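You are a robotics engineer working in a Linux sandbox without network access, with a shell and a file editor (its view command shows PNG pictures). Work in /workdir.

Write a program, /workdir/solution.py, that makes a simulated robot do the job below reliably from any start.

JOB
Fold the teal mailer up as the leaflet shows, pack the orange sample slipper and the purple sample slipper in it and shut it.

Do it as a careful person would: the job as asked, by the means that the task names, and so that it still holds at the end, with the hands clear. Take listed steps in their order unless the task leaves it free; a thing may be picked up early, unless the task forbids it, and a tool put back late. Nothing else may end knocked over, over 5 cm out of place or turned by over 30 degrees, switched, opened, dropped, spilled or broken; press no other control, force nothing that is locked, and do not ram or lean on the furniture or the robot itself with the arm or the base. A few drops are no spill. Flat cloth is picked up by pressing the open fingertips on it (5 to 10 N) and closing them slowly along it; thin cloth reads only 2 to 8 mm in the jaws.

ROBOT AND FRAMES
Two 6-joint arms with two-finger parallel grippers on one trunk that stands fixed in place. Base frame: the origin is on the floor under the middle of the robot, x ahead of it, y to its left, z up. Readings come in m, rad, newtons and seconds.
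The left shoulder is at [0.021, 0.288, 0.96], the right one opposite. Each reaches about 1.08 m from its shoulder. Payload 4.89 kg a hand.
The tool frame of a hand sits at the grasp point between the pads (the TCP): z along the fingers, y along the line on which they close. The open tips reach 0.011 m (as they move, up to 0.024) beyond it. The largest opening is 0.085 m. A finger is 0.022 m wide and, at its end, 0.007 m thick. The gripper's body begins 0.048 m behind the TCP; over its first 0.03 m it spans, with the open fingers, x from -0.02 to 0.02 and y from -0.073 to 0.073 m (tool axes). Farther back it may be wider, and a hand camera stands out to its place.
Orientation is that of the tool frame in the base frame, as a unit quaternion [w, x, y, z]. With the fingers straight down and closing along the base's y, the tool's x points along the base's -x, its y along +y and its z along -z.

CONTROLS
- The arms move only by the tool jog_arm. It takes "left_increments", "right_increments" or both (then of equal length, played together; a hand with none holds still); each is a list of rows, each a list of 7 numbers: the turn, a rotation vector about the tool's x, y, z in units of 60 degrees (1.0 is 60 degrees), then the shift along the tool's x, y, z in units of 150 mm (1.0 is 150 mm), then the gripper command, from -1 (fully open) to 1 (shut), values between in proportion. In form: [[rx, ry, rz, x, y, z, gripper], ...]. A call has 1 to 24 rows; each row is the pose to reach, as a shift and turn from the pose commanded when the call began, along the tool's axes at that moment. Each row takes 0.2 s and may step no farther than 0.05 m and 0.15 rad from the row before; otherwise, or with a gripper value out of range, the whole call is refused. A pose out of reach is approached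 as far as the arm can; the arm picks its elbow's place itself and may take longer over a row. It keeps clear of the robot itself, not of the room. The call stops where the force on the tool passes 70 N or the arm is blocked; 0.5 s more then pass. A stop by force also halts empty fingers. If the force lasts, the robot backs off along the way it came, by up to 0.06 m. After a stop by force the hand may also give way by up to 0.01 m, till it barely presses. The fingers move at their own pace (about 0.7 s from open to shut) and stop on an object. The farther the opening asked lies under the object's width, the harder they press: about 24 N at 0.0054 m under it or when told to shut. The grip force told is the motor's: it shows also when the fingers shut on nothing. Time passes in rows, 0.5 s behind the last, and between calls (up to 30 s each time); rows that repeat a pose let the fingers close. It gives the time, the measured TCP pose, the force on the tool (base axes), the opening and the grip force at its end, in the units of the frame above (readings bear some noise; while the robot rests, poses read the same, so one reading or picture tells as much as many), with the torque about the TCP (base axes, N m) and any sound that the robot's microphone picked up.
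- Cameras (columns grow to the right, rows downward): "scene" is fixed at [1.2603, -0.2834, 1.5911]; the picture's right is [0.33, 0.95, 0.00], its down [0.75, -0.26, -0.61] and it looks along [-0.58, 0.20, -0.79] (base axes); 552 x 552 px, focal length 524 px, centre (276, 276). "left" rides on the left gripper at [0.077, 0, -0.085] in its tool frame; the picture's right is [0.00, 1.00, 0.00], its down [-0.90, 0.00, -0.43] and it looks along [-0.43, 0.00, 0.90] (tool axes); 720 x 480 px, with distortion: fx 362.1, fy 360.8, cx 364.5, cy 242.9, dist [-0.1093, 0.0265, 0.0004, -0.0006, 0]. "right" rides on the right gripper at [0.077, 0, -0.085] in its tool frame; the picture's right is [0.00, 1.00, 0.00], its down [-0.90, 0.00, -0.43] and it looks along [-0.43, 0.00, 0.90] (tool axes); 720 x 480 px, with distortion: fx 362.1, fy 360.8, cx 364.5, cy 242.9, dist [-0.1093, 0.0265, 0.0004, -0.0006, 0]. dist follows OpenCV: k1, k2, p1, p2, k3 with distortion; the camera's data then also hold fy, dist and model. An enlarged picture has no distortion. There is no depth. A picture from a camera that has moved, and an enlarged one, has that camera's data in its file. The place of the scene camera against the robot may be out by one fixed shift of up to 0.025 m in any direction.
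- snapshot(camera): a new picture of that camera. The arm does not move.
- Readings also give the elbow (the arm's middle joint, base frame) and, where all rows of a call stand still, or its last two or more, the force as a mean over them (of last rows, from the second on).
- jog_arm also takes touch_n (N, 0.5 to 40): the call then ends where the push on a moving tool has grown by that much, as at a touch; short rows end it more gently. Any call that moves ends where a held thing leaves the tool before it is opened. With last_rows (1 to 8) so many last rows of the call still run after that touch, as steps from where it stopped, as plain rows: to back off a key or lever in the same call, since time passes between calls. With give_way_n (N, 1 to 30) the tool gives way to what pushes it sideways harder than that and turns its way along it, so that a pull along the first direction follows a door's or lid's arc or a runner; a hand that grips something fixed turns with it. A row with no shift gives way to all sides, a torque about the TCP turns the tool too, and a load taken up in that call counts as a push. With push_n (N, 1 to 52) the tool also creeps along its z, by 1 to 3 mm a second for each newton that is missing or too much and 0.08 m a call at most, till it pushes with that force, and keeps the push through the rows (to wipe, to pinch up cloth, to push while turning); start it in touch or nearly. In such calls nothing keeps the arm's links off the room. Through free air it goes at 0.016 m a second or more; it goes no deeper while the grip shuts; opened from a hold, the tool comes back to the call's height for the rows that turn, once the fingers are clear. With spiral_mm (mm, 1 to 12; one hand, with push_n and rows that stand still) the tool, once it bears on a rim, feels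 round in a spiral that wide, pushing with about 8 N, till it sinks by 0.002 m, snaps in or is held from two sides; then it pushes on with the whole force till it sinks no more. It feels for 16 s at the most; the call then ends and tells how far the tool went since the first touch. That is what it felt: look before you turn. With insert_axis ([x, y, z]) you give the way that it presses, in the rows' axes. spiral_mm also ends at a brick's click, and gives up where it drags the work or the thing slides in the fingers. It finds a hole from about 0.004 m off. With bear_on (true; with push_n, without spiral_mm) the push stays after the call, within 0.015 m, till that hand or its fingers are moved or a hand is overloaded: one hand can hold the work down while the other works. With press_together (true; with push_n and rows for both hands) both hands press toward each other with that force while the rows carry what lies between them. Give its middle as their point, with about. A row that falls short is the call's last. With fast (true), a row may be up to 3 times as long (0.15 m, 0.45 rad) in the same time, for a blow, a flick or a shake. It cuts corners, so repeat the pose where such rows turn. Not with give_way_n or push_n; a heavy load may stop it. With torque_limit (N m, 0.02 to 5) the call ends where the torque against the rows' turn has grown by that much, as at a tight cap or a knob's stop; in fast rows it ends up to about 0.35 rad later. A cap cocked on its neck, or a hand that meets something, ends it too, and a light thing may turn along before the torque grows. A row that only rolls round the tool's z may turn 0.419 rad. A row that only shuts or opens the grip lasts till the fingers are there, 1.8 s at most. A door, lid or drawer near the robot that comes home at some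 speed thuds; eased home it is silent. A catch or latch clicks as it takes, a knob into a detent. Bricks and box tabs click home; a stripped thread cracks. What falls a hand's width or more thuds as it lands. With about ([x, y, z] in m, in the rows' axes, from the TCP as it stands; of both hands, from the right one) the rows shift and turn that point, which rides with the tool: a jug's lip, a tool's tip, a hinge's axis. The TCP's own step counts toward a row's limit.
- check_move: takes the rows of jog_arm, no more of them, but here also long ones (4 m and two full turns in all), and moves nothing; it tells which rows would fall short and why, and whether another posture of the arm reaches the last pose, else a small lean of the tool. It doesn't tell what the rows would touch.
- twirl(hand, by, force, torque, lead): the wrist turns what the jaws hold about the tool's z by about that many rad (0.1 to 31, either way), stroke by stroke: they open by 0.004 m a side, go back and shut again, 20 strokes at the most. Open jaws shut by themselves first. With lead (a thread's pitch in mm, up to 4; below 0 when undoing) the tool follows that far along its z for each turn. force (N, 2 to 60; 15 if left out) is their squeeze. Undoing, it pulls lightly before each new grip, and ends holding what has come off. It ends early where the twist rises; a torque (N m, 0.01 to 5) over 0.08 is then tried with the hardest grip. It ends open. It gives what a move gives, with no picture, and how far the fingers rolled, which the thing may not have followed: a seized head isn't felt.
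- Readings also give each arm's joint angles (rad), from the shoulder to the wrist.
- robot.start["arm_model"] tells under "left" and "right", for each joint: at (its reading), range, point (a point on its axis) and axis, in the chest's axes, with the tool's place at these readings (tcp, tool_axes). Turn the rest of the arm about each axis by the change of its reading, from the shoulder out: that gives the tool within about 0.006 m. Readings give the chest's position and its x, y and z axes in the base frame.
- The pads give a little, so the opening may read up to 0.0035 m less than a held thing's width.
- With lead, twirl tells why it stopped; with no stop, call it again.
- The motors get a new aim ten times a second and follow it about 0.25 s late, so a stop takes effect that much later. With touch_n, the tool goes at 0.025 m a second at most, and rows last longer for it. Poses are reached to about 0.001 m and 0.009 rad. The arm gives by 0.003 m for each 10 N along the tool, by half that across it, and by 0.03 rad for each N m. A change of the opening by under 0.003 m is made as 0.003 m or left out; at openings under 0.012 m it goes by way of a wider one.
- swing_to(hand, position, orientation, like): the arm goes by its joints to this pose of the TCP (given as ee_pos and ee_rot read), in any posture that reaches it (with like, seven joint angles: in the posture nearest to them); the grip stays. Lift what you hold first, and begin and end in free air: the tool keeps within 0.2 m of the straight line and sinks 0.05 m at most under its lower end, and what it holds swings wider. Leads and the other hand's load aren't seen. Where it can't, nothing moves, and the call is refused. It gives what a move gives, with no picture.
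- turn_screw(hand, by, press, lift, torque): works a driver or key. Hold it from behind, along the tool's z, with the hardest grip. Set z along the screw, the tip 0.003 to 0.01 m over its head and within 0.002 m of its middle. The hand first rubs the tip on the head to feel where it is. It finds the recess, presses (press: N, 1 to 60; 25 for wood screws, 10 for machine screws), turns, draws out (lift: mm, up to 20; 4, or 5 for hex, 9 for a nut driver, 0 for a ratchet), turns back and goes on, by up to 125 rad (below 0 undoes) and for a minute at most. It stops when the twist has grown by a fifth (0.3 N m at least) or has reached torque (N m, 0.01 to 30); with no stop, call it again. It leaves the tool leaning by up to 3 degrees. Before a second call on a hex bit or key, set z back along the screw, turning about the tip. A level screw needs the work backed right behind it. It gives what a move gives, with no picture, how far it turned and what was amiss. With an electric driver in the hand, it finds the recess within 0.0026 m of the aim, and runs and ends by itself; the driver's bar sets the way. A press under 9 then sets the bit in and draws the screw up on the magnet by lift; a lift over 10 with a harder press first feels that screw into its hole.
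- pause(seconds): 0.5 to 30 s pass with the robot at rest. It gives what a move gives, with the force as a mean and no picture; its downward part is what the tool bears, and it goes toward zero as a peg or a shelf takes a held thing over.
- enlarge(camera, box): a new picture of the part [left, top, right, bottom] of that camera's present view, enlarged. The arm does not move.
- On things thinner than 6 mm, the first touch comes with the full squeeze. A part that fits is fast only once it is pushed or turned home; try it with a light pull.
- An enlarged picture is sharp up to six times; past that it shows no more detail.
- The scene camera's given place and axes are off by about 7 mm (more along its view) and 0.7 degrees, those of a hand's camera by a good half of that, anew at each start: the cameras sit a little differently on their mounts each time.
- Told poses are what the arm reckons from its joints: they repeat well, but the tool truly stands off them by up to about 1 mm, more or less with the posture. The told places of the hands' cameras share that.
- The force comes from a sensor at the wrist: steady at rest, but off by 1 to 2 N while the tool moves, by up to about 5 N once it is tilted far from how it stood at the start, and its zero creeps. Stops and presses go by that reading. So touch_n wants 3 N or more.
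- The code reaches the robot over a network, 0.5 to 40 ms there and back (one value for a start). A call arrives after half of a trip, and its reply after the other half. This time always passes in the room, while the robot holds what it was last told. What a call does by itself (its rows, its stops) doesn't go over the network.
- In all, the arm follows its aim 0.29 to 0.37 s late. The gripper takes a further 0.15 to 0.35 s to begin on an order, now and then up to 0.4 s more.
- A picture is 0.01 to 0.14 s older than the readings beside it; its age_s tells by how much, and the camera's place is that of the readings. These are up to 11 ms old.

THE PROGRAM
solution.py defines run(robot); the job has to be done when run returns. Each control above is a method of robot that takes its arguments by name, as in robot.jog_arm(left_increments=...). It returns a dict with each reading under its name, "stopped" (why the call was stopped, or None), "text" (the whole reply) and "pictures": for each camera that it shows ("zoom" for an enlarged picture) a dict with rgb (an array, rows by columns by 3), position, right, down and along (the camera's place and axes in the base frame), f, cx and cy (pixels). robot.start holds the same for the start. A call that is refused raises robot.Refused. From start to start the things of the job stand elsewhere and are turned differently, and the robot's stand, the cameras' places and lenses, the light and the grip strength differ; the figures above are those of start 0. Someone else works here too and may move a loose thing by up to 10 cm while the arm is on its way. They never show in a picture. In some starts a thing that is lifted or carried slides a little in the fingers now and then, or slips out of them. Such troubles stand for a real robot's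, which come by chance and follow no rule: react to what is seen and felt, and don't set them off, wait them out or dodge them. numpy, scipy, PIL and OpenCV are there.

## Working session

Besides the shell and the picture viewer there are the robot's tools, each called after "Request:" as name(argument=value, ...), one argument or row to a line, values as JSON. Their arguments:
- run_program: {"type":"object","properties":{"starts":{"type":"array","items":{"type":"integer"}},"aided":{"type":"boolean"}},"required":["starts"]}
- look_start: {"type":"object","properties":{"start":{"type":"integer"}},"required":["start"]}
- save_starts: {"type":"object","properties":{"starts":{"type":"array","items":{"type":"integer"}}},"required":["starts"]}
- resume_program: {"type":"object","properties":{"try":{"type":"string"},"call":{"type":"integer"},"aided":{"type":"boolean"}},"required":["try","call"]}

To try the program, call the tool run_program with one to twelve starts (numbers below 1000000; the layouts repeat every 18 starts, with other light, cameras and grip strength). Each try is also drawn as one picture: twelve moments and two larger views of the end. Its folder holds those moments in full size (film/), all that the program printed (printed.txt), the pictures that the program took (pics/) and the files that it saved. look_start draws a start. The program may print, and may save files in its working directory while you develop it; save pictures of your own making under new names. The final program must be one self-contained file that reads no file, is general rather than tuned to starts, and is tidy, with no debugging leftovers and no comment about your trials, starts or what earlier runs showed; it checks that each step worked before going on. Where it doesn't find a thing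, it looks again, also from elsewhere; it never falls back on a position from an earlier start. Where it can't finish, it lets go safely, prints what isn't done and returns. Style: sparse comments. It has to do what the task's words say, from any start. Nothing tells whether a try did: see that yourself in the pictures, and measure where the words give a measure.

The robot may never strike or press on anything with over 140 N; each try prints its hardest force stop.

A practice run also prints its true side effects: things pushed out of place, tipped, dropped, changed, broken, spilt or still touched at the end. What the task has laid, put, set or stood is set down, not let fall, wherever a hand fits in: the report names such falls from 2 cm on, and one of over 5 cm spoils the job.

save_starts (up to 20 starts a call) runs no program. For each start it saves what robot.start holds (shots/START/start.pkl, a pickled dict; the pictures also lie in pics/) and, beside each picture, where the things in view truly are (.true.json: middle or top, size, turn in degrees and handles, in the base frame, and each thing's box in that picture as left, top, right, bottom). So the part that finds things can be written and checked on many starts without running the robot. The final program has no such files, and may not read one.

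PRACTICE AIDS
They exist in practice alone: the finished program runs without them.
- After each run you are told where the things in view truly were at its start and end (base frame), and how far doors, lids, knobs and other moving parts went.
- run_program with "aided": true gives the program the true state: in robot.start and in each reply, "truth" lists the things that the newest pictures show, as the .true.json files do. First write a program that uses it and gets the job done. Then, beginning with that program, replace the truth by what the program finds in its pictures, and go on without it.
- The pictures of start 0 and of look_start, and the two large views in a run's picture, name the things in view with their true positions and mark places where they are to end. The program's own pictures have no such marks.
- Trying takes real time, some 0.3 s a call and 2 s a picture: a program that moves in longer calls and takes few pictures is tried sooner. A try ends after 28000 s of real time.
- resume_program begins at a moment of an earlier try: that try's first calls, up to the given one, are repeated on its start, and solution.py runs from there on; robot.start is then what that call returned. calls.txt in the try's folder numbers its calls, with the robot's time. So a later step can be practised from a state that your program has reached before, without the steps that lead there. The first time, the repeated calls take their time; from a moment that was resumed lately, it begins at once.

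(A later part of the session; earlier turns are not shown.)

```bash
cd /workdir && cat src/a_geometry.py src/b_motion.py
```

```text
"""Folds the teal mailer, packs both slippers in it and shuts it. Lengths are in mm, angles in degrees."""
import cv2
import numpy as np
from scipy.optimize import least_squares
from scipy.spatial.distance import cdist
from scipy.spatial.transform import Rotation

UP = np.array([0.0, 0.0, 1.0])
HANDS = ("left", "right")
OTHER = {"left": "right", "right": "left"}


class Trouble(Exception):
    """A step did not go as it should."""


def sin(a):
    return np.sin(np.radians(a))


def cos(a):
    return np.cos(np.radians(a))


def bearing(v):
    return np.degrees(np.arctan2(v[1], v[0]))


def wrap(a, period=360):
    return (a + period / 2) % period - period / 2


def length(v):
    return np.linalg.norm(v, axis=-1)


def unit(v):
    return v / np.maximum(length(v), 1e-9)[..., None]


def heading(a):
    return np.array([cos(a), sin(a), 0.0])


def turn(axis, a):
    return Rotation.from_rotvec(np.radians(a) * np.asarray(axis, float)).as_matrix()


def frame(origin, axes=np.eye(3)):
    T = np.eye(4)
    T[:3, :3], T[:3, 3] = axes, origin
    return T


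def apply(T, points):
    return np.asarray(points, float) @ T[:3, :3].T + T[:3, 3]


def placed(x, y, z, yaw):
    return frame([x, y, z], turn(UP, yaw))


def yaw_of(T):
    return bearing(T[:, 0])


# The mailer's own frame: x along its long side, y towards the lid, z up from the table.
CARD = 3.0
HALF_X, HALF_Y = 100.5, 67.6
WALL, EAR_X, WING_X, TUCK_Y = 64.7, 97.3, 89.5, 264.0
LID_Y = HALF_Y + WALL
SIDE, STRIP, INNER = 65.1, 6.9, 62.2


def blank():
    """Each panel of the flat blank: its parent, a point on its crease, the way it extends, its outline."""
    def band(x, y0, y1):
        return [(-x, y0), (x, y0), (x, y1), (-x, y1)]

    corner = [(61.3 + 22 * cos(a), 300 + 22 * sin(a)) for a in (0, 30, 60, 90)]
    tuck = [(83.3, TUCK_Y)] + corner
    panels = {
        "base": (None, None, None, band(HALF_X, -HALF_Y, HALF_Y)),
        "front": ("base", (0, -HALF_Y), 270, band(EAR_X, -LID_Y, -HALF_Y)),
        "back": ("base", (0, HALF_Y), 90, band(EAR_X, HALF_Y, LID_Y)),
        "lid": ("back", (0, LID_Y), 90, band(WING_X, LID_Y, TUCK_Y)),
        "tuck": ("lid", (0, TUCK_Y), 90, tuck + [(-x, y) for x, y in tuck[::-1]]),
    }
    ear = [(EAR_X, 70.5), (157, 70.5), (160.5, 74), (160.5, 114.5), (134, 128), (EAR_X, 130.5)]
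    wing = [(WING_X, 135.5), (100, 137.5), (112, 146), (122, 156), (133, 171), (144, 191), (144, 237.5),
            (WING_X, 256.5)]
    a, b, c = HALF_X + SIDE, HALF_X + SIDE + STRIP, HALF_X + SIDE + STRIP + INNER
    for sx, s in ((1, "right"), (-1, "left")):
        for name, parent, crease, outline in (
                ("front ear", "front", EAR_X, [(x, -y) for x, y in ear]),
                ("back ear", "back", EAR_X, ear),
                ("wing", "lid", WING_X, wing),
                ("wall", "base", HALF_X, [(HALF_X, -69), (a, -69), (a, 69), (HALF_X, 69)]),
                ("strip", s + " wall", a, [(a, -64.7), (b, -64.7), (b, 64.7), (a, 64.7)]),
                ("inner", s + " strip", b, [(b, -64.5), (c, -61.5), (c, 61.5), (b, 64.5)])):
            panels[f"{s} {name}"] = (parent, (sx * crease, 0), 90 - 90 * sx, [(sx * x, y) for x, y in outline])
    for name, (parent, crease, out, outline) in panels.items():
        outline = np.array(outline, float)
        if cv2.contourArea(outline.astype(np.float32), True) < 0:
            outline = outline[::-1]
        panels[name] = (parent, crease, out, outline)
    return panels


PANELS = blank()


def panel_frames(folds):
    """Where each panel of the flat blank goes when the creases stand at these angles."""
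    frames = {}
    for name, (parent, crease, out, _) in PANELS.items():
        if parent is None:
            frames[name] = np.eye(4)
            continue
        R, pivot = turn(heading(out - 90), folds.get(name, 0)), np.r_[crease, CARD / 2]
        frames[name] = frames[parent] @ frame(pivot - R @ pivot, R)
    return frames


def outside(outline, xy):
    """How far points lie outside a convex, anticlockwise outline."""
    edge = np.roll(outline, -1, 0) - outline
    normal = unit(np.c_[edge[:, 1], -edge[:, 0]])
    return (xy @ normal.T - (normal * outline).sum(1)).max(-1)


def card_distance(points, frames, skip=()):
    nearest = np.full(points.shape[:-1], np.inf)
    for name, T in frames.items():
        if name not in skip:
            p = (points - T[:3, 3]) @ T[:3, :3]
            along, across = outside(PANELS[name][3], p[..., :2]), np.abs(p[..., 2] - CARD / 2) - CARD / 2
            nearest = np.minimum(nearest, np.hypot(np.maximum(along, 0), np.maximum(across, 0)))
    return nearest


# A hand's pose is six numbers and the opening: the fingertips' middle, the lean of the hand's
# body from upright along x and y, and the bearing of its camera side.
def pose(tip, camera, lean=0, towards=0, width=0):
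    return np.r_[tip, lean * cos(towards), lean * sin(towards), camera, width]


def moved(p, shift=(0, 0, 0), width=None):
    p = np.array(p, float)
    p[..., :3] += shift
    if width is not None:
        p[..., 6] = width
    return p


def carried(T, p):
    """The same poses with the frame T, which stands level, applied to them."""
    p = np.array(p, float)
    p[..., :3] = apply(T, p[..., :3])
    p[..., 3:5] = p[..., 3:5] @ T[:2, :2].T
    p[..., 5] += yaw_of(T)
    return p


def tool_axes(p):
    p = np.asarray(p, float)
    c, s, o = cos(p[..., 5]), sin(p[..., 5]), np.zeros(p.shape[:-1])
    upright = np.stack([np.stack([c, s, o], -1), np.stack([s, -c, o], -1), np.stack([o, o, o - 1], -1)], -1)
    lean = np.radians(np.stack([-p[..., 4], p[..., 3], o], -1))
    return Rotation.from_rotvec(lean.reshape(-1, 3)).as_matrix().reshape(upright.shape) @ upright


def pose_from_axes(tip, R, width):
    up = -R[:, 2]
    lean, towards = np.degrees(np.arctan2(np.hypot(*up[:2]), up[2])), bearing(up)
    return pose(tip, bearing(turn(heading(towards + 90), -lean) @ R[:, 0]), lean, towards, width)


def finger_length(width):
    """How far the fingertips reach beyond the TCP; they swing forward as they close."""
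    return np.sqrt(57.5 ** 2 - (width / 2 - 5.7) ** 2) - 33


def tcp_of(p):
    R = tool_axes(p)
    return p[..., :3] - R[..., 2] * finger_length(p[..., 6])[..., None], R


def resample(path, step=8.0, degrees=4.0):
    path = np.asarray(path, float)
    out = [path[:1]]
    for a, b in zip(path[:-1], path[1:]):
        n = int(np.ceil(max(length(b[:3] - a[:3]) / step, length(b[3:6] - a[3:6]) / degrees, 1)))
        out.append(a + (b - a) * (np.arange(1, n + 1) / n)[:, None])
    return np.concatenate(out)


def hand_spheres(width):
    """Balls that cover a hand, in its tool frame: x, y, z, radius."""
    y, z, shut = width / 2, finger_length(width), 1 - width / 85
    knuckle = np.array([0, 62 - 7 * shut, -87 + 24 * shut, 10])
    elbow = np.array([0, y + 24, z - 51, 10])
    half = [elbow, knuckle, (elbow + knuckle) / 2, (0, 40, -80, 12)]
    for x in (-1, 1):
        half += [(7 * x, y + 3, z - 4, 4.3), (6 * x, y + 3.5, z - 11, 5.3), (4 * x, y + 6, z - 21, 8),
                 (4 * x, y + 6, z - 32, 8), (11 * x, y + 7, z - 44, 9), (11 * x, (y + 20) / 2, z / 2 - 61, 9)]
    half = np.array(half, float)
    body = [(0, 0, -96, 34), (0, 0, -122, 42), (0, 0, -150, 43), (0, 0, -178, 43), (0, 0, -208, 43),
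            (0, 0, -242, 46), (0, 0, -270, 46), (80, 0, -100, 25), (52, 0, -112, 14), (-43, 0, -91, 19),
            (-43, 0, -112, 19)]
    return np.concatenate([half, half * [1, -1, 1, 1], body])


class Arm:
    """Closed-form kinematics of one arm, elbow up."""

    def __init__(self, model, chest):
        p = np.array(model["point"]) * 1000
        across = np.array(model["axis"][1])
        self.base = chest + p[0]
        self.shoulder_side, self.elbow_side, self.wrist_side = (p[[1, 3, 5]] - p[0]) @ across
        flat = p - np.outer((p - p[0]) @ across, across)
        self.upper, self.fore = length(flat[3] - flat[1]), length(flat[4] - flat[3])
        self.link = np.array(model["axis"][5]) @ (p[6] - p[5]) * np.sign(model["axis"][0][2]) * -1
        self.hand = (np.array(model["tcp"]) * 1000 - p[5]) @ np.array(model["tool_axes"][2])

    def solve(self, p):
        """The reach to spare, the wrist's roll and the balls that cover arm and hand at these poses."""
        p = np.atleast_2d(p)
        tcp, R = tcp_of(p)
        wrist = tcp - self.hand * R[..., 2]
        d = wrist - self.base
        a = np.arctan2(d[:, 1], d[:, 0]) - np.arcsin(np.clip(self.wrist_side / length(d[:, :2]), -1, 1))
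        ahead, across = np.c_[np.cos(a), np.sin(a), 0 * a], np.c_[-np.sin(a), np.cos(a), 0 * a]
        link = unit(np.cross(R[..., 2], across))
        corner = wrist - self.link * link
        f, h = ((corner - self.base) * ahead).sum(1), corner[:, 2] - self.base[2]
        span = np.hypot(f, h)
        spare = np.minimum(self.upper + self.fore - span, span - 220)
        rise = np.arctan2(h, f) + np.arccos(np.clip(
            (self.upper ** 2 + span ** 2 - self.fore ** 2) / (2 * self.upper * span), -1, 1))
        elbow = self.base + self.upper * (ahead * np.cos(rise)[:, None] + UP * np.sin(rise)[:, None])
        roll = np.degrees(np.arctan2((link * R[..., 1]).sum(1), -(link * R[..., 0]).sum(1)))
        shoulder, inner = across * self.shoulder_side, across * self.elbow_side
        end = corner - across * (self.wrist_side - self.elbow_side)
        links = [(self.base + shoulder * 1.1, elbow + shoulder * 1.1, 6, 62), (elbow + inner, end, 8, 52),
                 (end - shoulder * 0.1, corner, 3, 47), (corner - 15 * link, wrist, 3, 47)]
        balls = [np.c_[u + (v - u) * t, np.full(len(p), r)] for u, v, n, r in links for t in np.linspace(0, 1, n)]
        widths, index = np.unique(np.round(p[:, 6] / 3) * 3, return_inverse=True)
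        hand = np.array([hand_spheres(min(w, 85)) for w in widths])[index]
        hand[..., :3] = tcp[:, None] + hand[..., :3] @ R.transpose(0, 2, 1)
        return spare, roll, np.concatenate([hand, np.stack(balls, 1)], 1)
from a_geometry import *


SLIPPER_HALF = np.array([69.5, 27.5])
LEAFLET = np.array([420.0, 193.0, 265.0])
TABLE_WIDTH = 770.0


class World:
    """What is known of the table and the things on it. The leaflet's frame lies under its front edge."""

    def __init__(self):
        self.box, self.folds, self.leaflet, self.corner, self.slippers = np.eye(4), {}, None, None, {}

    @property
    def table(self):
        return self.box[2, 3]

    def room_distance(self, points):
        p = apply(np.linalg.inv(self.leaflet), points)
        wide, deep, high = LEAFLET
        face = (p[..., 2] * deep - p[..., 1] * high) / np.hypot(deep, high)
        leaflet = np.hypot(np.maximum(np.maximum(face, p[..., 2] - high), -p[..., 1]).clip(0),
                           (np.abs(p[..., 0]) - wide / 2).clip(0))
        wall = TABLE_WIDTH + 20 - apply(np.linalg.inv(self.corner), points)[..., 1]
        beam = np.hypot((points[..., 0] - 180).clip(0), (points[..., 2] - 810).clip(0))
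        post = length(points[..., :2] - [20, 0]) - 35
        return np.minimum.reduce([leaflet, wall, beam, post])

    def things_distance(self, points, folds=None, skip=()):
        nearest = points[..., 2] - self.table
        if "box" not in skip:
            local = apply(np.linalg.inv(self.box), points)
            nearest = np.minimum(nearest, card_distance(local, panel_frames(folds or self.folds), skip))
        for name, T in self.slippers.items():
            if name not in skip:
                p = np.abs(apply(np.linalg.inv(T), points) - [0, 0, 21]) - [*SLIPPER_HALF - 12, 9]
                nearest = np.minimum(nearest, length(p.clip(0)) - 12)
        return nearest


class Motion:
    """Moves the hands. Poses are given in the base frame."""

    def __init__(self, robot):
        self.robot, self.reading, self.world = robot, robot.start, World()
        chest = np.array(robot.start["chest position"]) * 1000
        self.arms = {h: Arm(robot.start["arm_model"][h], chest) for h in HANDS}
        self.aim = {h: self.measured(h) for h in HANDS}
        self.random = np.random.default_rng(0)

    def call(self, name, **arguments):
        reply = getattr(self.robot, name)(**arguments)
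        if "left_ee_pos" in reply:
            self.reading = reply
        return reply

    def tool(self, h):
        w, x, y, z = self.reading[h + "_ee_rot"]
        return frame(np.array(self.reading[h + "_ee_pos"]) * 1000, Rotation.from_quat([x, y, z, w]).as_matrix())

    def width(self, h):
        return float(np.clip(self.reading[h + "_width"] * 1000, 0, 85))

    def measured(self, h):
        T, width = self.tool(h), self.width(h)
        return pose_from_axes(T[:3, 3] + T[:3, 2] * finger_length(width), T[:3, :3], width)

    def force(self, h):
        return np.array(self.reading.get(h + "_mean force", self.reading[h + "_ft_force"]))

    def rows(self, paths, step, degrees):
        """Cuts the hands' paths, which have as many poses each, into rows of like timing."""
        full = {}
        for h, path in paths.items():
            full[h] = np.vstack([self.aim[h], path])
            full[h][:, 5] = np.unwrap(full[h][:, 5], period=360)
        counts = 1
        for path in full.values():
            shift, turned = np.diff(tcp_of(path)[0], axis=0), np.diff(path[:, 3:6], axis=0)
            angle = length(turned[:, :2]) + np.abs(turned[:, 2])
            counts = np.maximum(counts, np.ceil(np.maximum(length(shift) / step, angle / degrees) - 1e-6))
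        return {h: np.concatenate([a + (b - a) * (np.arange(1, n + 1) / n)[:, None]
                                   for a, b, n in zip(path[:-1], path[1:], counts)]) for h, path in full.items()}

    def play(self, paths, step=40, degrees=7.5, rest=0, loose=False):
        """Runs the paths. With loose, card that slides out from between the fingers is no reason to stop."""
        rows = {h: np.vstack([r] + [r[-1]] * rest) for h, r in self.rows(paths, step, degrees).items()}
        for first in range(0, len(rows[next(iter(rows))]), 24):
            increments = {}
            for h in rows:
                part = rows[h][first:first + 24]
                (tcp, R), (tcp0, R0) = tcp_of(part), tcp_of(self.aim[h])
                increments[h + "_increments"] = np.c_[
                    Rotation.from_matrix(R0.T @ R).as_rotvec() / (np.pi / 3), (tcp - tcp0) @ R0 / 150,
                    np.clip(1 - 2 * part[:, 6] / 85, -1, 1)].tolist()
                self.aim[h] = part[-1]
            reply = self.call("jog_arm", **increments)
            if reply["stopped"] or "out of reach" in reply["text"]:
                wanted = dict(self.aim)
                for h in HANDS:
                    self.adopt(h)
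                if loose and "left the tool" in str(reply["stopped"]):
                    return self.play({h: rows[h][-1:] if h in rows else wanted[h][None] for h in HANDS}, step, degrees, rest)
                raise Trouble(f"a move was stopped ({reply['stopped'] or 'out of reach'})")

    def adopt(self, h):
        """Takes the place where the hand stands for the one that it was sent to."""
        p, width = self.measured(h), self.aim[h][6]
        self.aim[h] = moved(p, tool_axes(p)[:, 2] * (finger_length(width) - finger_length(p[6])), width)

    def go(self, h, *path, **options):
        self.play({h: np.vstack(path)}, **options)

    def shift(self, h, by=(0, 0, 0), width=None, **options):
        self.go(h, moved(self.aim[h], by, width), **options)

    def clearance(self, h, path, other=None, folds=None, skip=(), blunt=False):
        """For each pose: the least room left round the arm, in mm; negative if it cannot be taken."""
        spare, roll, balls = self.arms[h].solve(path)
        centres, radii = balls[..., :3], balls[..., 3]
        theirs = self.arms[OTHER[h]].solve(self.aim[OTHER[h]] if other is None else other)[2][0]
        arms = (cdist(centres.reshape(-1, 3), theirs[:, :3]) - theirs[:, 3]).min(1).reshape(radii.shape)
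        room = self.world.room_distance(centres) - radii
        things = self.world.things_distance(centres, folds, skip) - radii
        if blunt:
            things[radii < 8.5] += 15
        return np.minimum.reduce([room.min(1) - 10, things.min(1), (arms - radii).min(1) - 10, spare,
                                  (171 - np.abs(roll)) * 3])

    def route(self, h, goal, skip=(), margin=22):
        """Finds a way through free air: back out, cross over at some height, and go in."""
        start = self.aim[h]
        ends = self.clearance(h, np.vstack([start, goal]), skip=skip)
        if ends[1] < -6:
            raise Trouble(f"the {h} hand has no room at its goal")

        def legs(p, height, along_tool, out):
            way = -tool_axes(p)[:, 2] if along_tool else UP
            rise = max(self.world.table + height - p[2], 0)
            first = moved(p, way * min(rise / way[2], out))
            return [first, moved(first, UP * max(self.world.table + height - first[2], 0))]

        def candidates():
            for height in (0, 45, 100, 160, 230, 300):
                for a, b in ((0, 0), (1, 1), (0, 1), (1, 0))[:4 if height else 1]:
                    yield legs(start, height, a, 90), legs(goal, height, b, 90), None
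            for _ in range(150):
                height, a, b = self.random.uniform(20, 330), *self.random.integers(0, 2, 2)
                first, last = (legs(p, height, k, self.random.uniform(20, 150)) for p, k in ((start, a), (goal, b)))
                for leg in (first, last):
                    leg[1] = moved(leg[1], np.r_[self.random.normal(0, 50, 2), 0])
                yield first, last, np.r_[self.random.normal(0, 80, 2), self.random.uniform(0, 60)]

        best, near = (-np.inf, None), wrap(goal[5] - start[5])
        for first, last, detour in candidates():
            for turned in (near, near - 360 * np.sign(near)):
                tail = np.vstack([last[::-1], goal])
                tail[:, 5] = start[5] + turned
                middle = (first[1] + tail[0]) / 2
                if detour is not None:
                    middle = moved(middle, detour) * [1, 1, 1, 0.3, 0.3, 1, 1]
                way = np.vstack([start, *first, middle, tail])
                dense = resample(way, 12, 6)
                if np.abs(self.arms[h].solve(dense)[1]).max() > 174:
                    continue
                gone = np.r_[0, np.cumsum(length(np.diff(dense[:, :6], axis=0)))]
                need = np.minimum(margin, np.minimum(ends[0] + 0.15 * gone, ends[1] + 0.15 * (gone[-1] - gone)) - 3)
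                score = (self.clearance(h, dense, skip=skip) - need).min()
                if score > best[0]:
                    best = score, way
                break
            if best[0] >= 0:
                break
        if best[0] < -margin / 2:
            raise Trouble(f"no free way for the {h} hand")
        way = best[1]
        return resample(way[np.r_[True, length(np.diff(way, axis=0)) > 1e-6]], 1e9, 90)

    def travel(self, h, goal, skip=()):
        self.go(h, self.route(h, goal, skip))
        if length(tcp_of(self.measured(h))[0] - tcp_of(self.aim[h])[0]) > 3:
            self.adopt(h)
            self.go(h, goal, step=10)
```

```bash
cd /workdir && cat src/c_paths.py src/e_steps.py
```

```text
from b_motion import *


# The hands' paths, in the mailer's frame, for its right side; the left side's are their mirror images.
def mirrored(path, sx):
    path = np.array(path, float)
    if sx < 0:
        path[..., [0, 3]] *= -1
        path[..., 5] = 180 - path[..., 5]
    return path


def tip_radius(p, way):
    """How far the shut fingertips stand out from their middle in this direction."""
    R = tool_axes(p)
    return 11 * abs(way @ R[:, 0]) + 4.5 * abs(way @ R[:, 1])


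def against(point, way, p):
    """The pose p, moved so that its fingertips touch a face at this point from the side that way points to."""
    return moved(p, point + way * tip_radius(p, way) - p[:3])


def sweep_path(crease, out, reach, lap, angles, leans, camera=None):
    """Pushes a flap over from behind, with the fingers lapping its free edge."""
    o, path = heading(out), []
    for a, lean in zip(angles, np.broadcast_to(leans, len(angles))):
        along, behind = o * cos(a) + UP * sin(a), o * sin(a) - UP * cos(a)
        touch = reach * along - lap * (o * sin(lean) + UP * cos(lean) if a < 90 - lean else along)
        tip = np.r_[crease, CARD / 2] + CARD / 2 * behind + touch + 11 * (o * cos(lean) - UP * sin(lean))
        path.append(pose(tip, out if camera is None else camera, lean, out))


def ear_path(sy):
    """Swings an ear in and on flat against its wall. Behind the lid the hand leans round the wing."""
    stance = np.array([(-68, 20, 25, 335), (-51, 20, 25, 335), (-17, 26, 10, 340), (0, 31, 0, 335),
                       (34, 30, -19, 330), (68, 20, -20, 330), (119, 6, -15, 310), (172, 5, -25, 310)]
                      if sy > 0 else [(-68, 8, -14, 270), (0, 12, -8, 270), (90, 10, -8, 270), (172, 5, 8, 270)])
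    path = []
    for e in np.linspace(-68, 172, 20):
        along, behind = heading(-sy * e), heading(sy * (90 - e))
        point = [EAR_X, sy * HALF_Y, 23] + along * np.interp(e, [0, 60], [50, 45]) + behind * CARD / 2
        hand = [np.interp(e, stance[:, 0], column) for column in stance.T[1:]]
        path.append(against(point, behind, np.r_[0, 0, 0, hand, 0]))


def roll_path():
    """One open hand raises the side wall and rolls it over; the outer finger keeps the wall upright."""
    def inner_finger(x, z, width=56, lean=0):
        return pose([x + width / 2 * cos(lean), 0, z - width / 2 * sin(lean)], 270, lean, 0, width)

    path = [inner_finger(HALF_X + 12 + 134 * cos(a), 134 * sin(a) - 18.5) for a in np.arange(25, 91, 8.0)]
    path += [inner_finger(100 - 48 * cos(a) + 6 * sin(a), 70 + 48 * sin(a), width, lean) for a, width, lean in (
        (75, 62, 6), (60, 70, 14), (45, 78, 24), (33, 78, 33), (24, 59, 35), (12, 57, 28), (0, 56, 20))]
    path += [inner_finger(*p) for p in ((50, 60, 56, 12), (52, 46, 54, 4), (56, 32, 50), (61, 15, 45))]


def wing_path():
    """Swings a wing in and on flat against the lid, pushing near the lid's crease so that the lid hardly gives."""
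    stance = np.array([(-25, 5, 15, 260, 0), (0, 10, 20, 260, 0), (20, 15, 15, 255, 9), (40, 20, 10, 245, 8),
                       (70, 30, 0, 235, 3), (100, 33, -14, 235, 0), (130, 28, -20, 255, -5), (155, 20, -18, 260, -8),
                       (174, 15, -20, 260, -13)])
    path = []
    for w in np.linspace(-25, 174, 20):
        *hand, lid = [np.interp(w, stance[:, 0], column) for column in stance.T[1:]]
        T = panel_frames({"back": 90, "lid": lid, "right wing": w})["right wing"]
        path.append(against(apply(T, [WING_X + 33, LID_Y + 37, 0]), -T[:3, 2], np.r_[0, 0, 0, hand, 0]))


def tuck_path(lid):
    """Buckles the tuck flap forward by pressing on its edge, then pushes it on by its face."""
    path = []
    for lid, tuck, squeeze in ((lid, 0, -8), (lid, 0, 3), (lid + 5, 5, 4), (6, 12, 5), (8, 25, 4), (10, 45, 2),
                               (12, 65, 1), (14, 77, 0), (20, 86, 0), (27, 95, 0), (33, 104, 0), (38, 110, 0)):
        T = panel_frames({"back": 90, "lid": lid, "tuck": tuck})["tuck"]
        p = pose([0, 0, 0], 270)
        path.append(moved(p, apply(T, [0, 322, 0]) + [0, 3, -squeeze] if lid + tuck < 90 else
                          apply(T, [0, 308, 0]) - [0, 11, 0]))


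def shutting_path(camera):
    """With one finger on the lid and one on the tuck flap, leads the flap in behind the front wall."""
    path, width, lean = [], 42, 30
    for lid, tuck in ((12, 45), (18, 55), (24, 68), (30, 82), (40, 96), (50, 108), (58, 114), (64, 114), (68, 113),
                      (72, 110)):
        T = panel_frames({"back": 90, "lid": lid, "tuck": tuck})["tuck"]
        reach = min(width * cos(lid - lean) / sin(tuck) - 1.5, 40)
        front = apply(T, [0, TUCK_Y + reach, 0])
        path.append(pose(front + width / 2 * np.array([0, cos(lean), sin(lean)]), camera, lean, 270, width))
    for lid, width, lean in ((73, 60, 22), (76, 75, 10), (82, 80, 0), (90, 80, 0)):
        rear = apply(panel_frames({"back": 90, "lid": lid})["lid"], [0, TUCK_Y - 33, 0])
        path.append(pose(rear - width / 2 * np.array([0, cos(lean), sin(lean)]), camera, lean, 270, width))
from c_paths import *


SWAYS = ({"front": 94, "back": 98}, {"front": 82, "back": 82})


def inside(sx):
    return [(sx * x, y) for x in (0, 20, 40) for y in (-25, -10, 5)]


class Steps(Motion):
    def on(self, path):
        return carried(self.world.box, path)

    def local(self, h):
        return carried(np.linalg.inv(self.world.box), self.aim[h])

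    def felt(self, h, zero):
        return (self.force(h) - zero) @ self.world.box[:3, :3]

    def nudge(self, h, by, width=None, **options):
        self.shift(h, self.world.box[:3, :3] @ by, width, **options)

    def rest_pose(self, h):
        side = 1 if h == "left" else -1
        return pose([390, side * 300, self.world.table + 330], 180, width=self.aim[h][6])

    def withdraw(self, h):
        self.travel(h, self.rest_pose(h))

    def best_hold(self, h, spots, work, states=({},)):
        """The pose for holding the card down that leaves most room, also to the other hand on its path."""
        leans = [(0, 0)] + [(lean, towards) for lean in (12, 24) for towards in range(0, 360, 45)]
        poses = np.array([pose([x, y, 0], camera, *lean) for x, y in spots for camera in range(0, 360, 45)
                          for lean in leans])
        poses[:, 2] = CARD + np.abs(tool_axes(poses)[:, 2, :2]) @ [11, 4.5]
        room = np.full(len(poses), 22.0)
        for state in states:
            k = room > 0
            room[k] = np.minimum(room[k], self.clearance(
                h, self.on(poses[k]), self.rest_pose(OTHER[h]), {**self.world.folds, **state}, ("base",), True))
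        theirs = self.arms[OTHER[h]].solve(self.on(resample(work, 30, 20)))[2].reshape(-1, 4)
        theirs, best = theirs[theirs[:, 3] > 8.5], (-np.inf, poses[0])
        room -= length(poses[:, 3:5]) / 10
        for i in np.argsort(-room):
            if room[i] <= max(best[0], -5):
                break
            mine = self.arms[h].solve(self.on(poses[i]))[2][0]
            gap = (cdist(mine[:, :3], theirs[:, :3]) - theirs[:, 3] - mine[:, 3:]).min() - 5
            best = max(best, (min(room[i], gap), poses[i]), key=lambda found: found[0])
        return best[1], best[0]

    def hold(self, h, spots, force, work, states=({},)):
        """Presses the card on the table with the shut fingertips, without pushing it sideways."""
        p, room = self.best_hold(h, spots, work, states)
        self.said('hold', p, room)
        if room < -3:
            raise Trouble("no room to hold the mailer down")
        self.press(h, p, force)

    def press(self, h, p, force):
        self.travel(h, self.on(moved(p, UP * 8)))
        zero = self.force(h)
        self.nudge(h, -UP * (8.5 + force / 4), step=6)
        for _ in range(5):
            f = self.felt(h, zero)
            if length(f[:2]) < 2.5 and abs(f[2] - force) < 0.1 * force + 1:
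                return
            self.nudge(h, np.r_[f[:2] / 3, np.clip((f[2] - force) / 2.1, -9, 9)], step=6)
        if abs(self.felt(h, zero)[2] - force) > 0.3 * force:
            raise Trouble("the card is not held down")

    def let_go(self, h):
        p = self.aim[h].copy()
        p[:3] = self.measured(h)[:3]
        self.go(h, moved(p, UP * 2), moved(p, UP * 12), step=8)

    def fold_ear(self, h, sx, sy):
        side = "right" if sx > 0 else "left"
        name, path = f"{side} {'back' if sy > 0 else 'front'} ear", self.on(mirrored(ear_path(sy), sx))
        self.travel(h, path[0])
        self.go(h, path, step=15, rest=2)
        self.go(h, path[:-8:-1], moved(path[-8], UP * 45), step=20)
        self.world.folds[name] = 88

    def fold_ears(self, sx):
        h = "right" if sx > 0 else "left"
        work = mirrored(np.vstack([ear_path(1), ear_path(-1)]), sx)
        self.withdraw(h)
        self.hold(OTHER[h], inside(-sx), 22, work, SWAYS)
        self.fold_ear(h, sx, 1)
        self.fold_ear(h, sx, -1)

    def stand_walls(self, h, sx):
        """Eases the front and back walls in as far as their creases will let them stay."""
        path = self.on([pose([sx * 50, y, 45], 270) for y in (-110, -75)])
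        self.travel(h, path[0])
        self.go(h, path, path[0], step=12)
        path = self.on(sweep_path((sx * 50, HALF_Y), 90, 254.4, 20, np.arange(60, 98, 6.0), 0, 270))
        self.travel(h, path[0])
        self.go(h, path, step=20, rest=2)
        self.go(h, moved(path[-3], UP * 20), moved(path[-3], UP * 50))

    def bite(self, h, edge, normal, camera, force):
        """Creeps sideways against a card's edge until it presses with this force; gives the way it went."""
        self.go(h, self.on([pose(edge + normal * d, camera) for d in (17, 14)]), step=4, rest=1)
        zero, gap, f = self.force(h), 3, 0
        while f < force:
            gap -= 1.5 if f < force - 3 else 1
            if gap < -5 - force / 1.5:
                raise Trouble("the card's edge is not where it was seen")
            self.go(h, self.on(pose(edge + normal * (11 + gap), camera)))
            f = self.felt(h, zero) @ normal
        return gap

    def lift_edge(self, h, crease, out, reach, force, angles, bowing=0):
        """Carries a flap's free edge up by friction, pressing it towards its crease all the way."""
        o, pivot = heading(out), np.r_[crease, -0.7]
        self.travel(h, self.on(pose(pivot + o * (reach + 18) + UP * 9, out)))
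        zero = self.force(h)
        r, last = reach + self.bite(h, pivot + o * reach, o, out, force - 1), 0
        for a in angles:
            f, before = self.felt(h, zero), r
            if last and f @ o < 0.2 * force:
                raise Trouble("the flap slipped off the finger")
            r -= np.clip((force - f @ (o * cos(last) + UP * sin(last))) / 2.8, -0.6, 1.5)
            r -= bowing * (a - last) * min(a / 20, 1)
            n = int(np.ceil((a - last) / 5))
            way = zip(np.linspace(last, a, n + 1)[1:], np.linspace(before, r, n + 1)[1:])
            self.go(h, self.on([pose(pivot + o * (11 + 1.5 * sin(b) + q * cos(b)) + UP * q * sin(b), out)
                                for b, q in way]), step=6)
            last = a
        return r

    def side_work(self, sx):
        return mirrored(np.vstack([pose([255, -12, 0], 0), pose([145, -12, 115], 0), roll_path()]), sx)

    def raise_side(self, h, sx):
        side, out = "right" if sx > 0 else "left", 90 - 90 * sx
        r = self.lift_edge(h, (sx * HALF_X, -12), out, 134.2, 5, (3, 7, 11, 15, 20, 25, 31, 38, 46), 0.11)
        path = self.on([pose([sx * (HALF_X + 11 + r * cos(a) + 1.5 * sin(a)), np.interp(a, [55, 70], [-12, -32]),
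                              r * sin(a) - np.interp(a, [46, 65], [0, 16])], out) for a in np.arange(50, 76, 5.0)])
        self.go(h, path, step=12, rest=2)
        self.go(h, path[::-1], step=20)
        self.nudge(h, [sx * 50, 0, 0])
        self.world.folds.update({side + " wall": 27, side + " strip": 6, side + " inner": 2})

    def roll_side(self, h, sx):
        path = self.on(mirrored(roll_path(), sx))
        self.travel(h, path[0])
        self.nudge(OTHER[h], UP * 7)
        self.go(h, path[:-4], step=15)
        self.go(h, path[-4:], step=8, loose=True)

        def pinch(width, lean, asked=0):
            return self.on(mirrored(pose([102 - width / 2, 0, 14 + width / 2 * sin(lean)], 270, lean, 0, asked), sx))

        self.go(h, pinch(29, 0, 29), rest=1, loose=True)
        self.go(h, pinch(27, 0), rest=3, loose=True)
        for lean in (9, 0, 6, -1, 4, 0):
            self.go(h, pinch(max(self.width(h) - 3, 11), lean), degrees=3, rest=1, loose=True)
        for width in (14, 17, 30):
            self.go(h, moved(self.aim[h], width=width), rest=2, loose=True)
        self.nudge(h, UP * 55)
        side = "right" if sx > 0 else "left"
        self.world.folds.update({side + " wall": 90, side + " strip": 90, side + " inner": 90})

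    def press_ridge(self, h, sx):
        top = pose([sx * 97, 0, 68], 270)
        self.go(h, self.on(moved(top, UP * 12)), rest=3)
        for z in (-3, -12):
            self.go(h, self.on(moved(top, UP * z)), step=6, rest=1)
        self.go(h, self.on(moved(top, UP * 12)))

    def fold_wing(self, h, sx):
        path = self.on(mirrored(wing_path(), sx))
        self.travel(h, path[0])
        for k in range(0, 20, 4): self.go(h, path[k:k + 4], step=15, rest=2 * (k == 16))
        self.go(h, path[:-9:-1], step=20)
        self.nudge(h, [sx * 30, -10, 20])
        self.world.folds[("right" if sx > 0 else "left") + " wing"] = 90

    def carry(self, h, camera, stops):
        """Takes the mailer by its front wall and slides it through these places."""
        grip = pose([0, -HALF_Y, 36], camera)
        self.travel(h, self.on(moved(grip, [0, -45 * cos(self.world.folds["front"]), 0], 45)))
        self.go(h, self.on(grip), rest=4)
        self.go(h, [carried(B, grip) for B in stops], step=15, degrees=4, rest=1)
        self.world.box = stops[-1]
        self.go(h, self.on(moved(grip, width=40)), rest=3)
        self.nudge(h, UP * 60)
```

```bash
cd /workdir && cat dev/devtools.py dev/dry.py dev/t4.py dev/t6.py dev/vis0.py dev/mont.py dev/l.sh dev/stance.py
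```

```text
import sys,inspect; sys.path.insert(0,'/workdir/src')
from a_geometry import *
np.set_printoptions(precision=1,suppress=True,linewidth=200)
LOG=None
def log(*a):
    global LOG
    LOG=LOG or open('log.txt','a'); print(*a,file=LOG); LOG.flush()
NAMES={'front wall':('front','F'),'back wall':('back','B'),'lid':('lid','Lid'),'tuck flap':('tuck','Tk')}
for s in ('left','right'):
    for k,v,c in (('front ear','front ear','fe'),('back ear','back ear','be'),('outer wall','wall','O'),('wall top','strip','T'),('inner wall','inner','I'),('lid wing','wing','W')): NAMES[f'{s} {k}']=(f'{s} {v}',s[0]+c)
def true_box(T):
    A=[];C=[]
    for n,p in (('',(0,0)),(' front wall',(0,-67.6)),(' back wall',(0,67.6)),(' left outer wall',(-100.5,0)),(' right outer wall',(100.5,0))):
        t=T.get('teal mailer'+n)
        if t: A.append(p); C.append(np.array(t['pivot' if n else 'centre'][:2])*1000)
    if not A: return None
    A=np.array(A,float);C=np.array(C); a=A-A.mean(0); c=C-C.mean(0)
    y=T['teal mailer']['yaw'] if 'teal mailer' in T else None
    if len(A)>1:
        y2=np.degrees(np.arctan2((a[:,0]*c[:,1]-a[:,1]*c[:,0]).sum(),(a*c).sum())); y=y2 if y is None else y+np.clip(wrap(y2-y),-0.4,0.4)*(len(A)>2)
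    if y is None: return None
    return placed(*(C.mean(0)-turn(UP,y)[:2,:2]@A.mean(0)),739.5,y)
def true_leaflet(t):
    return placed(*(np.array(t['centre'][:2])*1000-96.5*heading(t['yaw']+90)[:2]),739.5,t['yaw'])
def true_slipper(t):
    return placed(*(np.array(t['centre'][:2])*1000),t['centre'][2]*1000-21.5,t['yaw']+90)
class Logged:
    n=0; fresh={}; seen=None
    def note(s,r):
        if s.seen is None: s.seen={}
        s.fresh={t['name']:t for t in r.get('truth',[])}; s.seen.update(s.fresh)
    def angles(s):
        o=' '.join(f"{c}={s.fresh['teal mailer '+k]['now']:.0f}" for k,(v,c) in NAMES.items() if 'teal mailer '+k in s.fresh and abs(s.fresh['teal mailer '+k]['now'])>1.5)
        m=s.fresh.get('teal mailer')
        if m:
            c=apply(np.linalg.inv(s.world.box),np.array(m['centre'])*1000); dy=wrap(m['yaw']-yaw_of(s.world.box))
            if length(c[:2])>1.2 or abs(dy)>0.9 or m['tilt']: o+=f" | BOX {c} {dy:.1f} tilt {m['tilt']}"
        return o
    def call(s,name,**k):
        r=super().call(name,**k); s.n+=1; s.note(r)
        who=[f.function for f in inspect.stack(0)[1:8] if f.function not in ('play','go','shift','call','run','<module>','attempt','_run_code','_run_module_as_main')][:2]
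        o=f"#{s.n} {'<'.join(who)} "
        if name=='jog_arm':
            Bi=np.linalg.inv(s.world.box)
            for h in HANDS:
                f=Bi[:3,:3]@s.force(h)
                if h+'_increments' in k: o+=f"{h[0].upper()}{apply(Bi,s.measured(h)[:3])} f{f} w{s.width(h):.0f} "
                elif length(f)>4: o+=f"({h[0]} f{f.round()}) "
            extra=[l for l in r['text'].split('\n') if not any(l.startswith(p) for p in ("stopped in","stops so far","t:",'left_','right_','chest','left joints allow','right joints allow'))]
            log(o+s.angles(),('STOP '+r['stopped'][:90]) if r['stopped'] else '',*extra)
        else: log(o+name,k.get('camera',''),s.angles())
        return r
    def truth(s,snap=True):
        if snap: s.call('snapshot',camera='scene')
        W=s.world; B=true_box(s.fresh)
        if B is not None: W.box=B
        for k,(v,c) in NAMES.items():
            if 'teal mailer '+k in s.seen: W.folds[v]=s.seen['teal mailer '+k]['now']
        if 'mailer leaflet' in s.seen: W.leaflet=true_leaflet(s.seen['mailer leaflet'])
        for c in ('orange','purple'):
            if c+' sample slipper' in s.seen: W.slippers[c]=true_slipper(s.seen[c+' sample slipper'])
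        log('truth',W.box[:2,3],round(yaw_of(W.box),1))
    def zoom(s,p,half,c='scene'):
        pic=s.robot.start['pictures'].get(c) or s.call('snapshot',camera=c)['pictures'][c]
        d=apply(s.world.box,p)/1000-pic['position']; z=d@pic['along']
        u=pic['cx']+pic['f']*(d@pic['right'])/z; v=pic['cy']+pic['f']*(d@pic['down'])/z; e=half/1000*pic['f']/z
        H,W=pic['rgb'].shape[:2]; u=np.clip(u,e,W-e); v=np.clip(v,e,H-e)
        s.call('enlarge',camera=c,box=[int(u-e),int(v-e),int(u+e),int(v+e)])
from t4 import *
class FakeRobot:
    def __init__(s,i): s.start=start(i)
def explain(s,h,p,skip=()):
    spare,roll,b=s.arms[h].solve(p); c,r=b[...,:3],b[...,3]; th=s.arms[OTHER[h]].solve(s.aim[OTHER[h]])[2][0]
    room=s.world.room_distance(c)-r; things=s.world.things_distance(c,None,skip)-r
    arms=(cdist(c.reshape(-1,3),th[:,:3])-th[:,3]).min(1).reshape(r.shape)-r
    return f'spare {spare.min():.0f} roll {np.abs(roll).max():.0f} room {room.min():.0f}@{room.min(0).argmin()} things {things.min():.0f}@{things.min(0).argmin()} arms {arms.min():.0f}'
import pickle,json,glob,sys; sys.path.insert(0,'/workdir/dev')
from devtools import *
from vis0 import ortho
def truths(i):
    T={}
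    for f in glob.glob(f'/workdir/shots/{i}/pics/*.true.json'):
        d=json.load(open(f)); d=d if isinstance(d,list) else d.get('things',d)
        for t in d: T[t['name']]=t
    return T
def start(i): return pickle.load(open(f'/workdir/shots/{i}/start.pkl','rb'))
if __name__=='__main__':
    ims=[]
    for i in (6,7,9,12,17,3):
        s=start(i); L=true_leaflet(truths(i)['mailer leaflet']); p={k:(np.array(v) if isinstance(v,(list,tuple)) else v) for k,v in s['pictures']['scene'].items()}
        im=np.ascontiguousarray(ortho(p,L,(-600,500),(-700,400),0,0.45)[:,:,::-1])
        for v in range(-600,500,100):
            cv2.line(im,(int((v+600)*.45),0),(int((v+600)*.45),999),(0,255,255) if v else (0,0,255),1); cv2.line(im,(0,int((400-v)*.45)),(999,int((400-v)*.45)),(0,255,255) if v else (0,0,255),1)
        ims.append(im[:495,:495])
    cv2.imwrite('/workdir/pics/t.png',np.vstack([np.hstack(ims[:3]),np.hstack(ims[3:])]))
from dry import *
from e_steps import *
from stance import DONE
b=Steps(FakeRobot(4)); W=b.world; W.box=placed(543.5,13,739.5,-82.3); W.folds={**DONE,'left wing':90,'right wing':90}
W.leaflet=true_leaflet({'centre':[.656,.509],'yaw':12}); W.corner=placed(290,-140,740,3)
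for h in HANDS: b.aim[h]=moved(b.rest_pose(h),width=0)
for h in HANDS:
  for cam,lean in ((90,30),(90,20),(270,45),(0,38),(180,38)):
    p=b.on(pose([0,69.1+19.5,35],cam,lean,90,80 if cam in (90,270) else 0)); print(h,cam,lean,explain(b,h,p),end=' ')
    try: print(len(b.route(h,p)))
    except Trouble as e: print(e)
import numpy as np, json, cv2
def load(p):
    d=json.load(open(p+'.json')); d={k:(np.array(v) if isinstance(v,list) else v) for k,v in d.items()}
    d['rgb']=cv2.imread(p+'.png')[:,:,::-1].copy(); return d
def project(pic,P):
    d=np.asarray(P)/1000-pic['position']; z=d@pic['along']
    x=(d@pic['right'])/z; y=(d@pic['down'])/z
    if 'dist' in pic:
        k1,k2,p1,p2,k3=pic['dist']; r=x*x+y*y; g=1+r*(k1+r*(k2+r*k3))
        x,y=x*g+2*p1*x*y+p2*(r+2*x*x),y*g+p1*(r+2*y*y)+2*p2*x*y
    return np.stack([pic['cx']+pic['f']*x,pic['cy']+pic.get('fy',pic['f'])*y],-1)
def ortho(pic,B,xr,yr,z,s):
    X,Y=np.meshgrid(np.arange(xr[0],xr[1],1/s),np.arange(yr[1],yr[0],-1/s))
    P=np.stack([X,Y,X*0+z],-1)@B[:3,:3].T+B[:3,3]
    uv=(project(pic,P)-0.5).astype(np.float32)
    return cv2.remap(pic['rgb'],uv[...,0],uv[...,1],cv2.INTER_CUBIC)
import sys,glob
from PIL import Image, ImageDraw
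# mont.py run [cols] [size] ids...
run=glob.glob(f'/workdir/runs/{int(sys.argv[1]):03d}_*')[0]
cols=int(sys.argv[2]); size=int(sys.argv[3]); ids=sys.argv[4:]
fs=sorted(glob.glob(run+'/pics/*.png'))
if ids and ids[0]=='film': fs=sorted(glob.glob(run+'/film/*.png'))
elif ids and ids[0].startswith('-'): fs=fs[int(ids[0]):]
elif ids: fs=[f for i in ids for f in fs if int(f.split('/')[-1].split('_')[0])==int(i)]
else: fs=[f for f in fs if not f.split('/')[-1].startswith('000')]
ims=[Image.open(f).convert('RGB') for f in fs]
ims=[im.resize((size,int(size*im.size[1]/im.size[0])),Image.LANCZOS) for im in ims]
h=max(im.size[1] for im in ims)
W=Image.new('RGB',(size*min(cols,len(ims)),h*((len(ims)+cols-1)//cols)))
for k,(f,im) in enumerate(zip(fs,ims)):
    ImageDraw.Draw(im).text((3,3),f.split('/')[-1],fill=(255,255,0))
    W.paste(im,(size*(k%cols),h*(k//cols)))
W.save('/workdir/pics/t.png')
#!/bin/bash
# l.sh [exclude regex] : the last run's log; angles are shown only where they changed
python3 - "$1" "$2" <<'P'
import sys,glob,re
f=sorted(glob.glob(f'/workdir/runs/{sys.argv[2]}*'))[-1]+'/log.txt'
last={}; box=''
for l in open(f):
    l=re.sub(r' +',' ',l.rstrip()).replace('[ ','[').replace('. ',' ').replace('.]',']').replace(' ]',']').replace('<_run_code','')
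    if sys.argv[1] and re.search(sys.argv[1].replace('\\|','|'),l) and 'STOP' not in l: continue
    def sub(m):
        k,v=m.group(1),int(m.group(2))
        if k in last and abs(last[k]-v)<2: return ''
        last[k]=v; return m.group(0)
    l=re.sub(r' (F|B|Lid|Tk|[lr](?:fe|be|O|T|I|W))=(-?\d+)',sub,l)
    m=re.search(r' \| BOX.*?tilt \S+',l)
    if m:
        if m.group(0)==box: l=l.replace(box,'')
        box=m.group(0)
    print(l[:240])
P
import sys; sys.path.insert(0,'/workdir/dev')
from t4 import *
from c_paths import *
ARM=Arm(start(4)['arm_model']['right'],np.array([0,0,960.]))
DONE={'front':90,'back':90}
for s in ('left','right'): DONE.update({f'{s} {k}':90 for k in ('front ear','back ear','wall','strip','inner')})
def room(poses,folds,tipr=8.5):
    tcp,R=tcp_of(poses); hs=hand_spheres(poses[0,6]); c=tcp[:,None]+hs[None,:,:3]@R.transpose(0,2,1)
    d=np.minimum(card_distance(c,panel_frames(folds)),c[...,2])-hs[:,3]
    back=finger_length(poses[0,6])-hs[:,2]
    d=np.where(back<15,99,d/np.clip(back/60,0.15,1))
    return d.min(1)
def search(stages,cams,maxlean=40,cap=14):
    G=np.array([(lx,ly,c) for lx in range(-40,41,5) for ly in range(-40,41,5) for c in cams if np.hypot(lx,ly)<=maxlean],float)
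    D=(length(G[:,None,:2]-G[None,:,:2])**2+0.3*(G[:,None,2]-G[None,:,2])**2)/100
    cost=0;prev=[];rooms=[]
    for point,behind,folds in stages:
        P=np.array([against(point,behind,np.r_[0,0,0,g,0]) for g in G]); r=room(P,folds); rooms.append(r)
        c=np.clip(cap-r,0,None)**2*0.3+(length(G[:,:2])/20)**2+((G[:,2]-270)/70)**2
        if np.ndim(cost): t=cost[None]+D*0.6; prev.append(t.argmin(1)); cost=t.min(1)+c
        else: cost=c
    k=[cost.argmin()]
    for p in prev[::-1]: k.append(p[k[-1]])
    return [(G[i],r[i]) for i,r in zip(k[::-1],rooms)]
if __name__=='__main__':
    st=[];Ws=(-15,10,40,70,100,130,155,172)
    for W in Ws:
        lid=np.interp(W,[-15,0,15,90,170],[0,0,10,0,-8]); f={**DONE,'lid':lid,'right wing':max(W,0)}
        T=panel_frames({**f,'right wing':W})['right wing']
        st.append((apply(T,[89.5+33,LID_Y+37,0]),-T[:3,2],f))
    for W,(g,r) in zip(Ws,search(st,range(230,361,15))): print(W,g,round(r,1))
```

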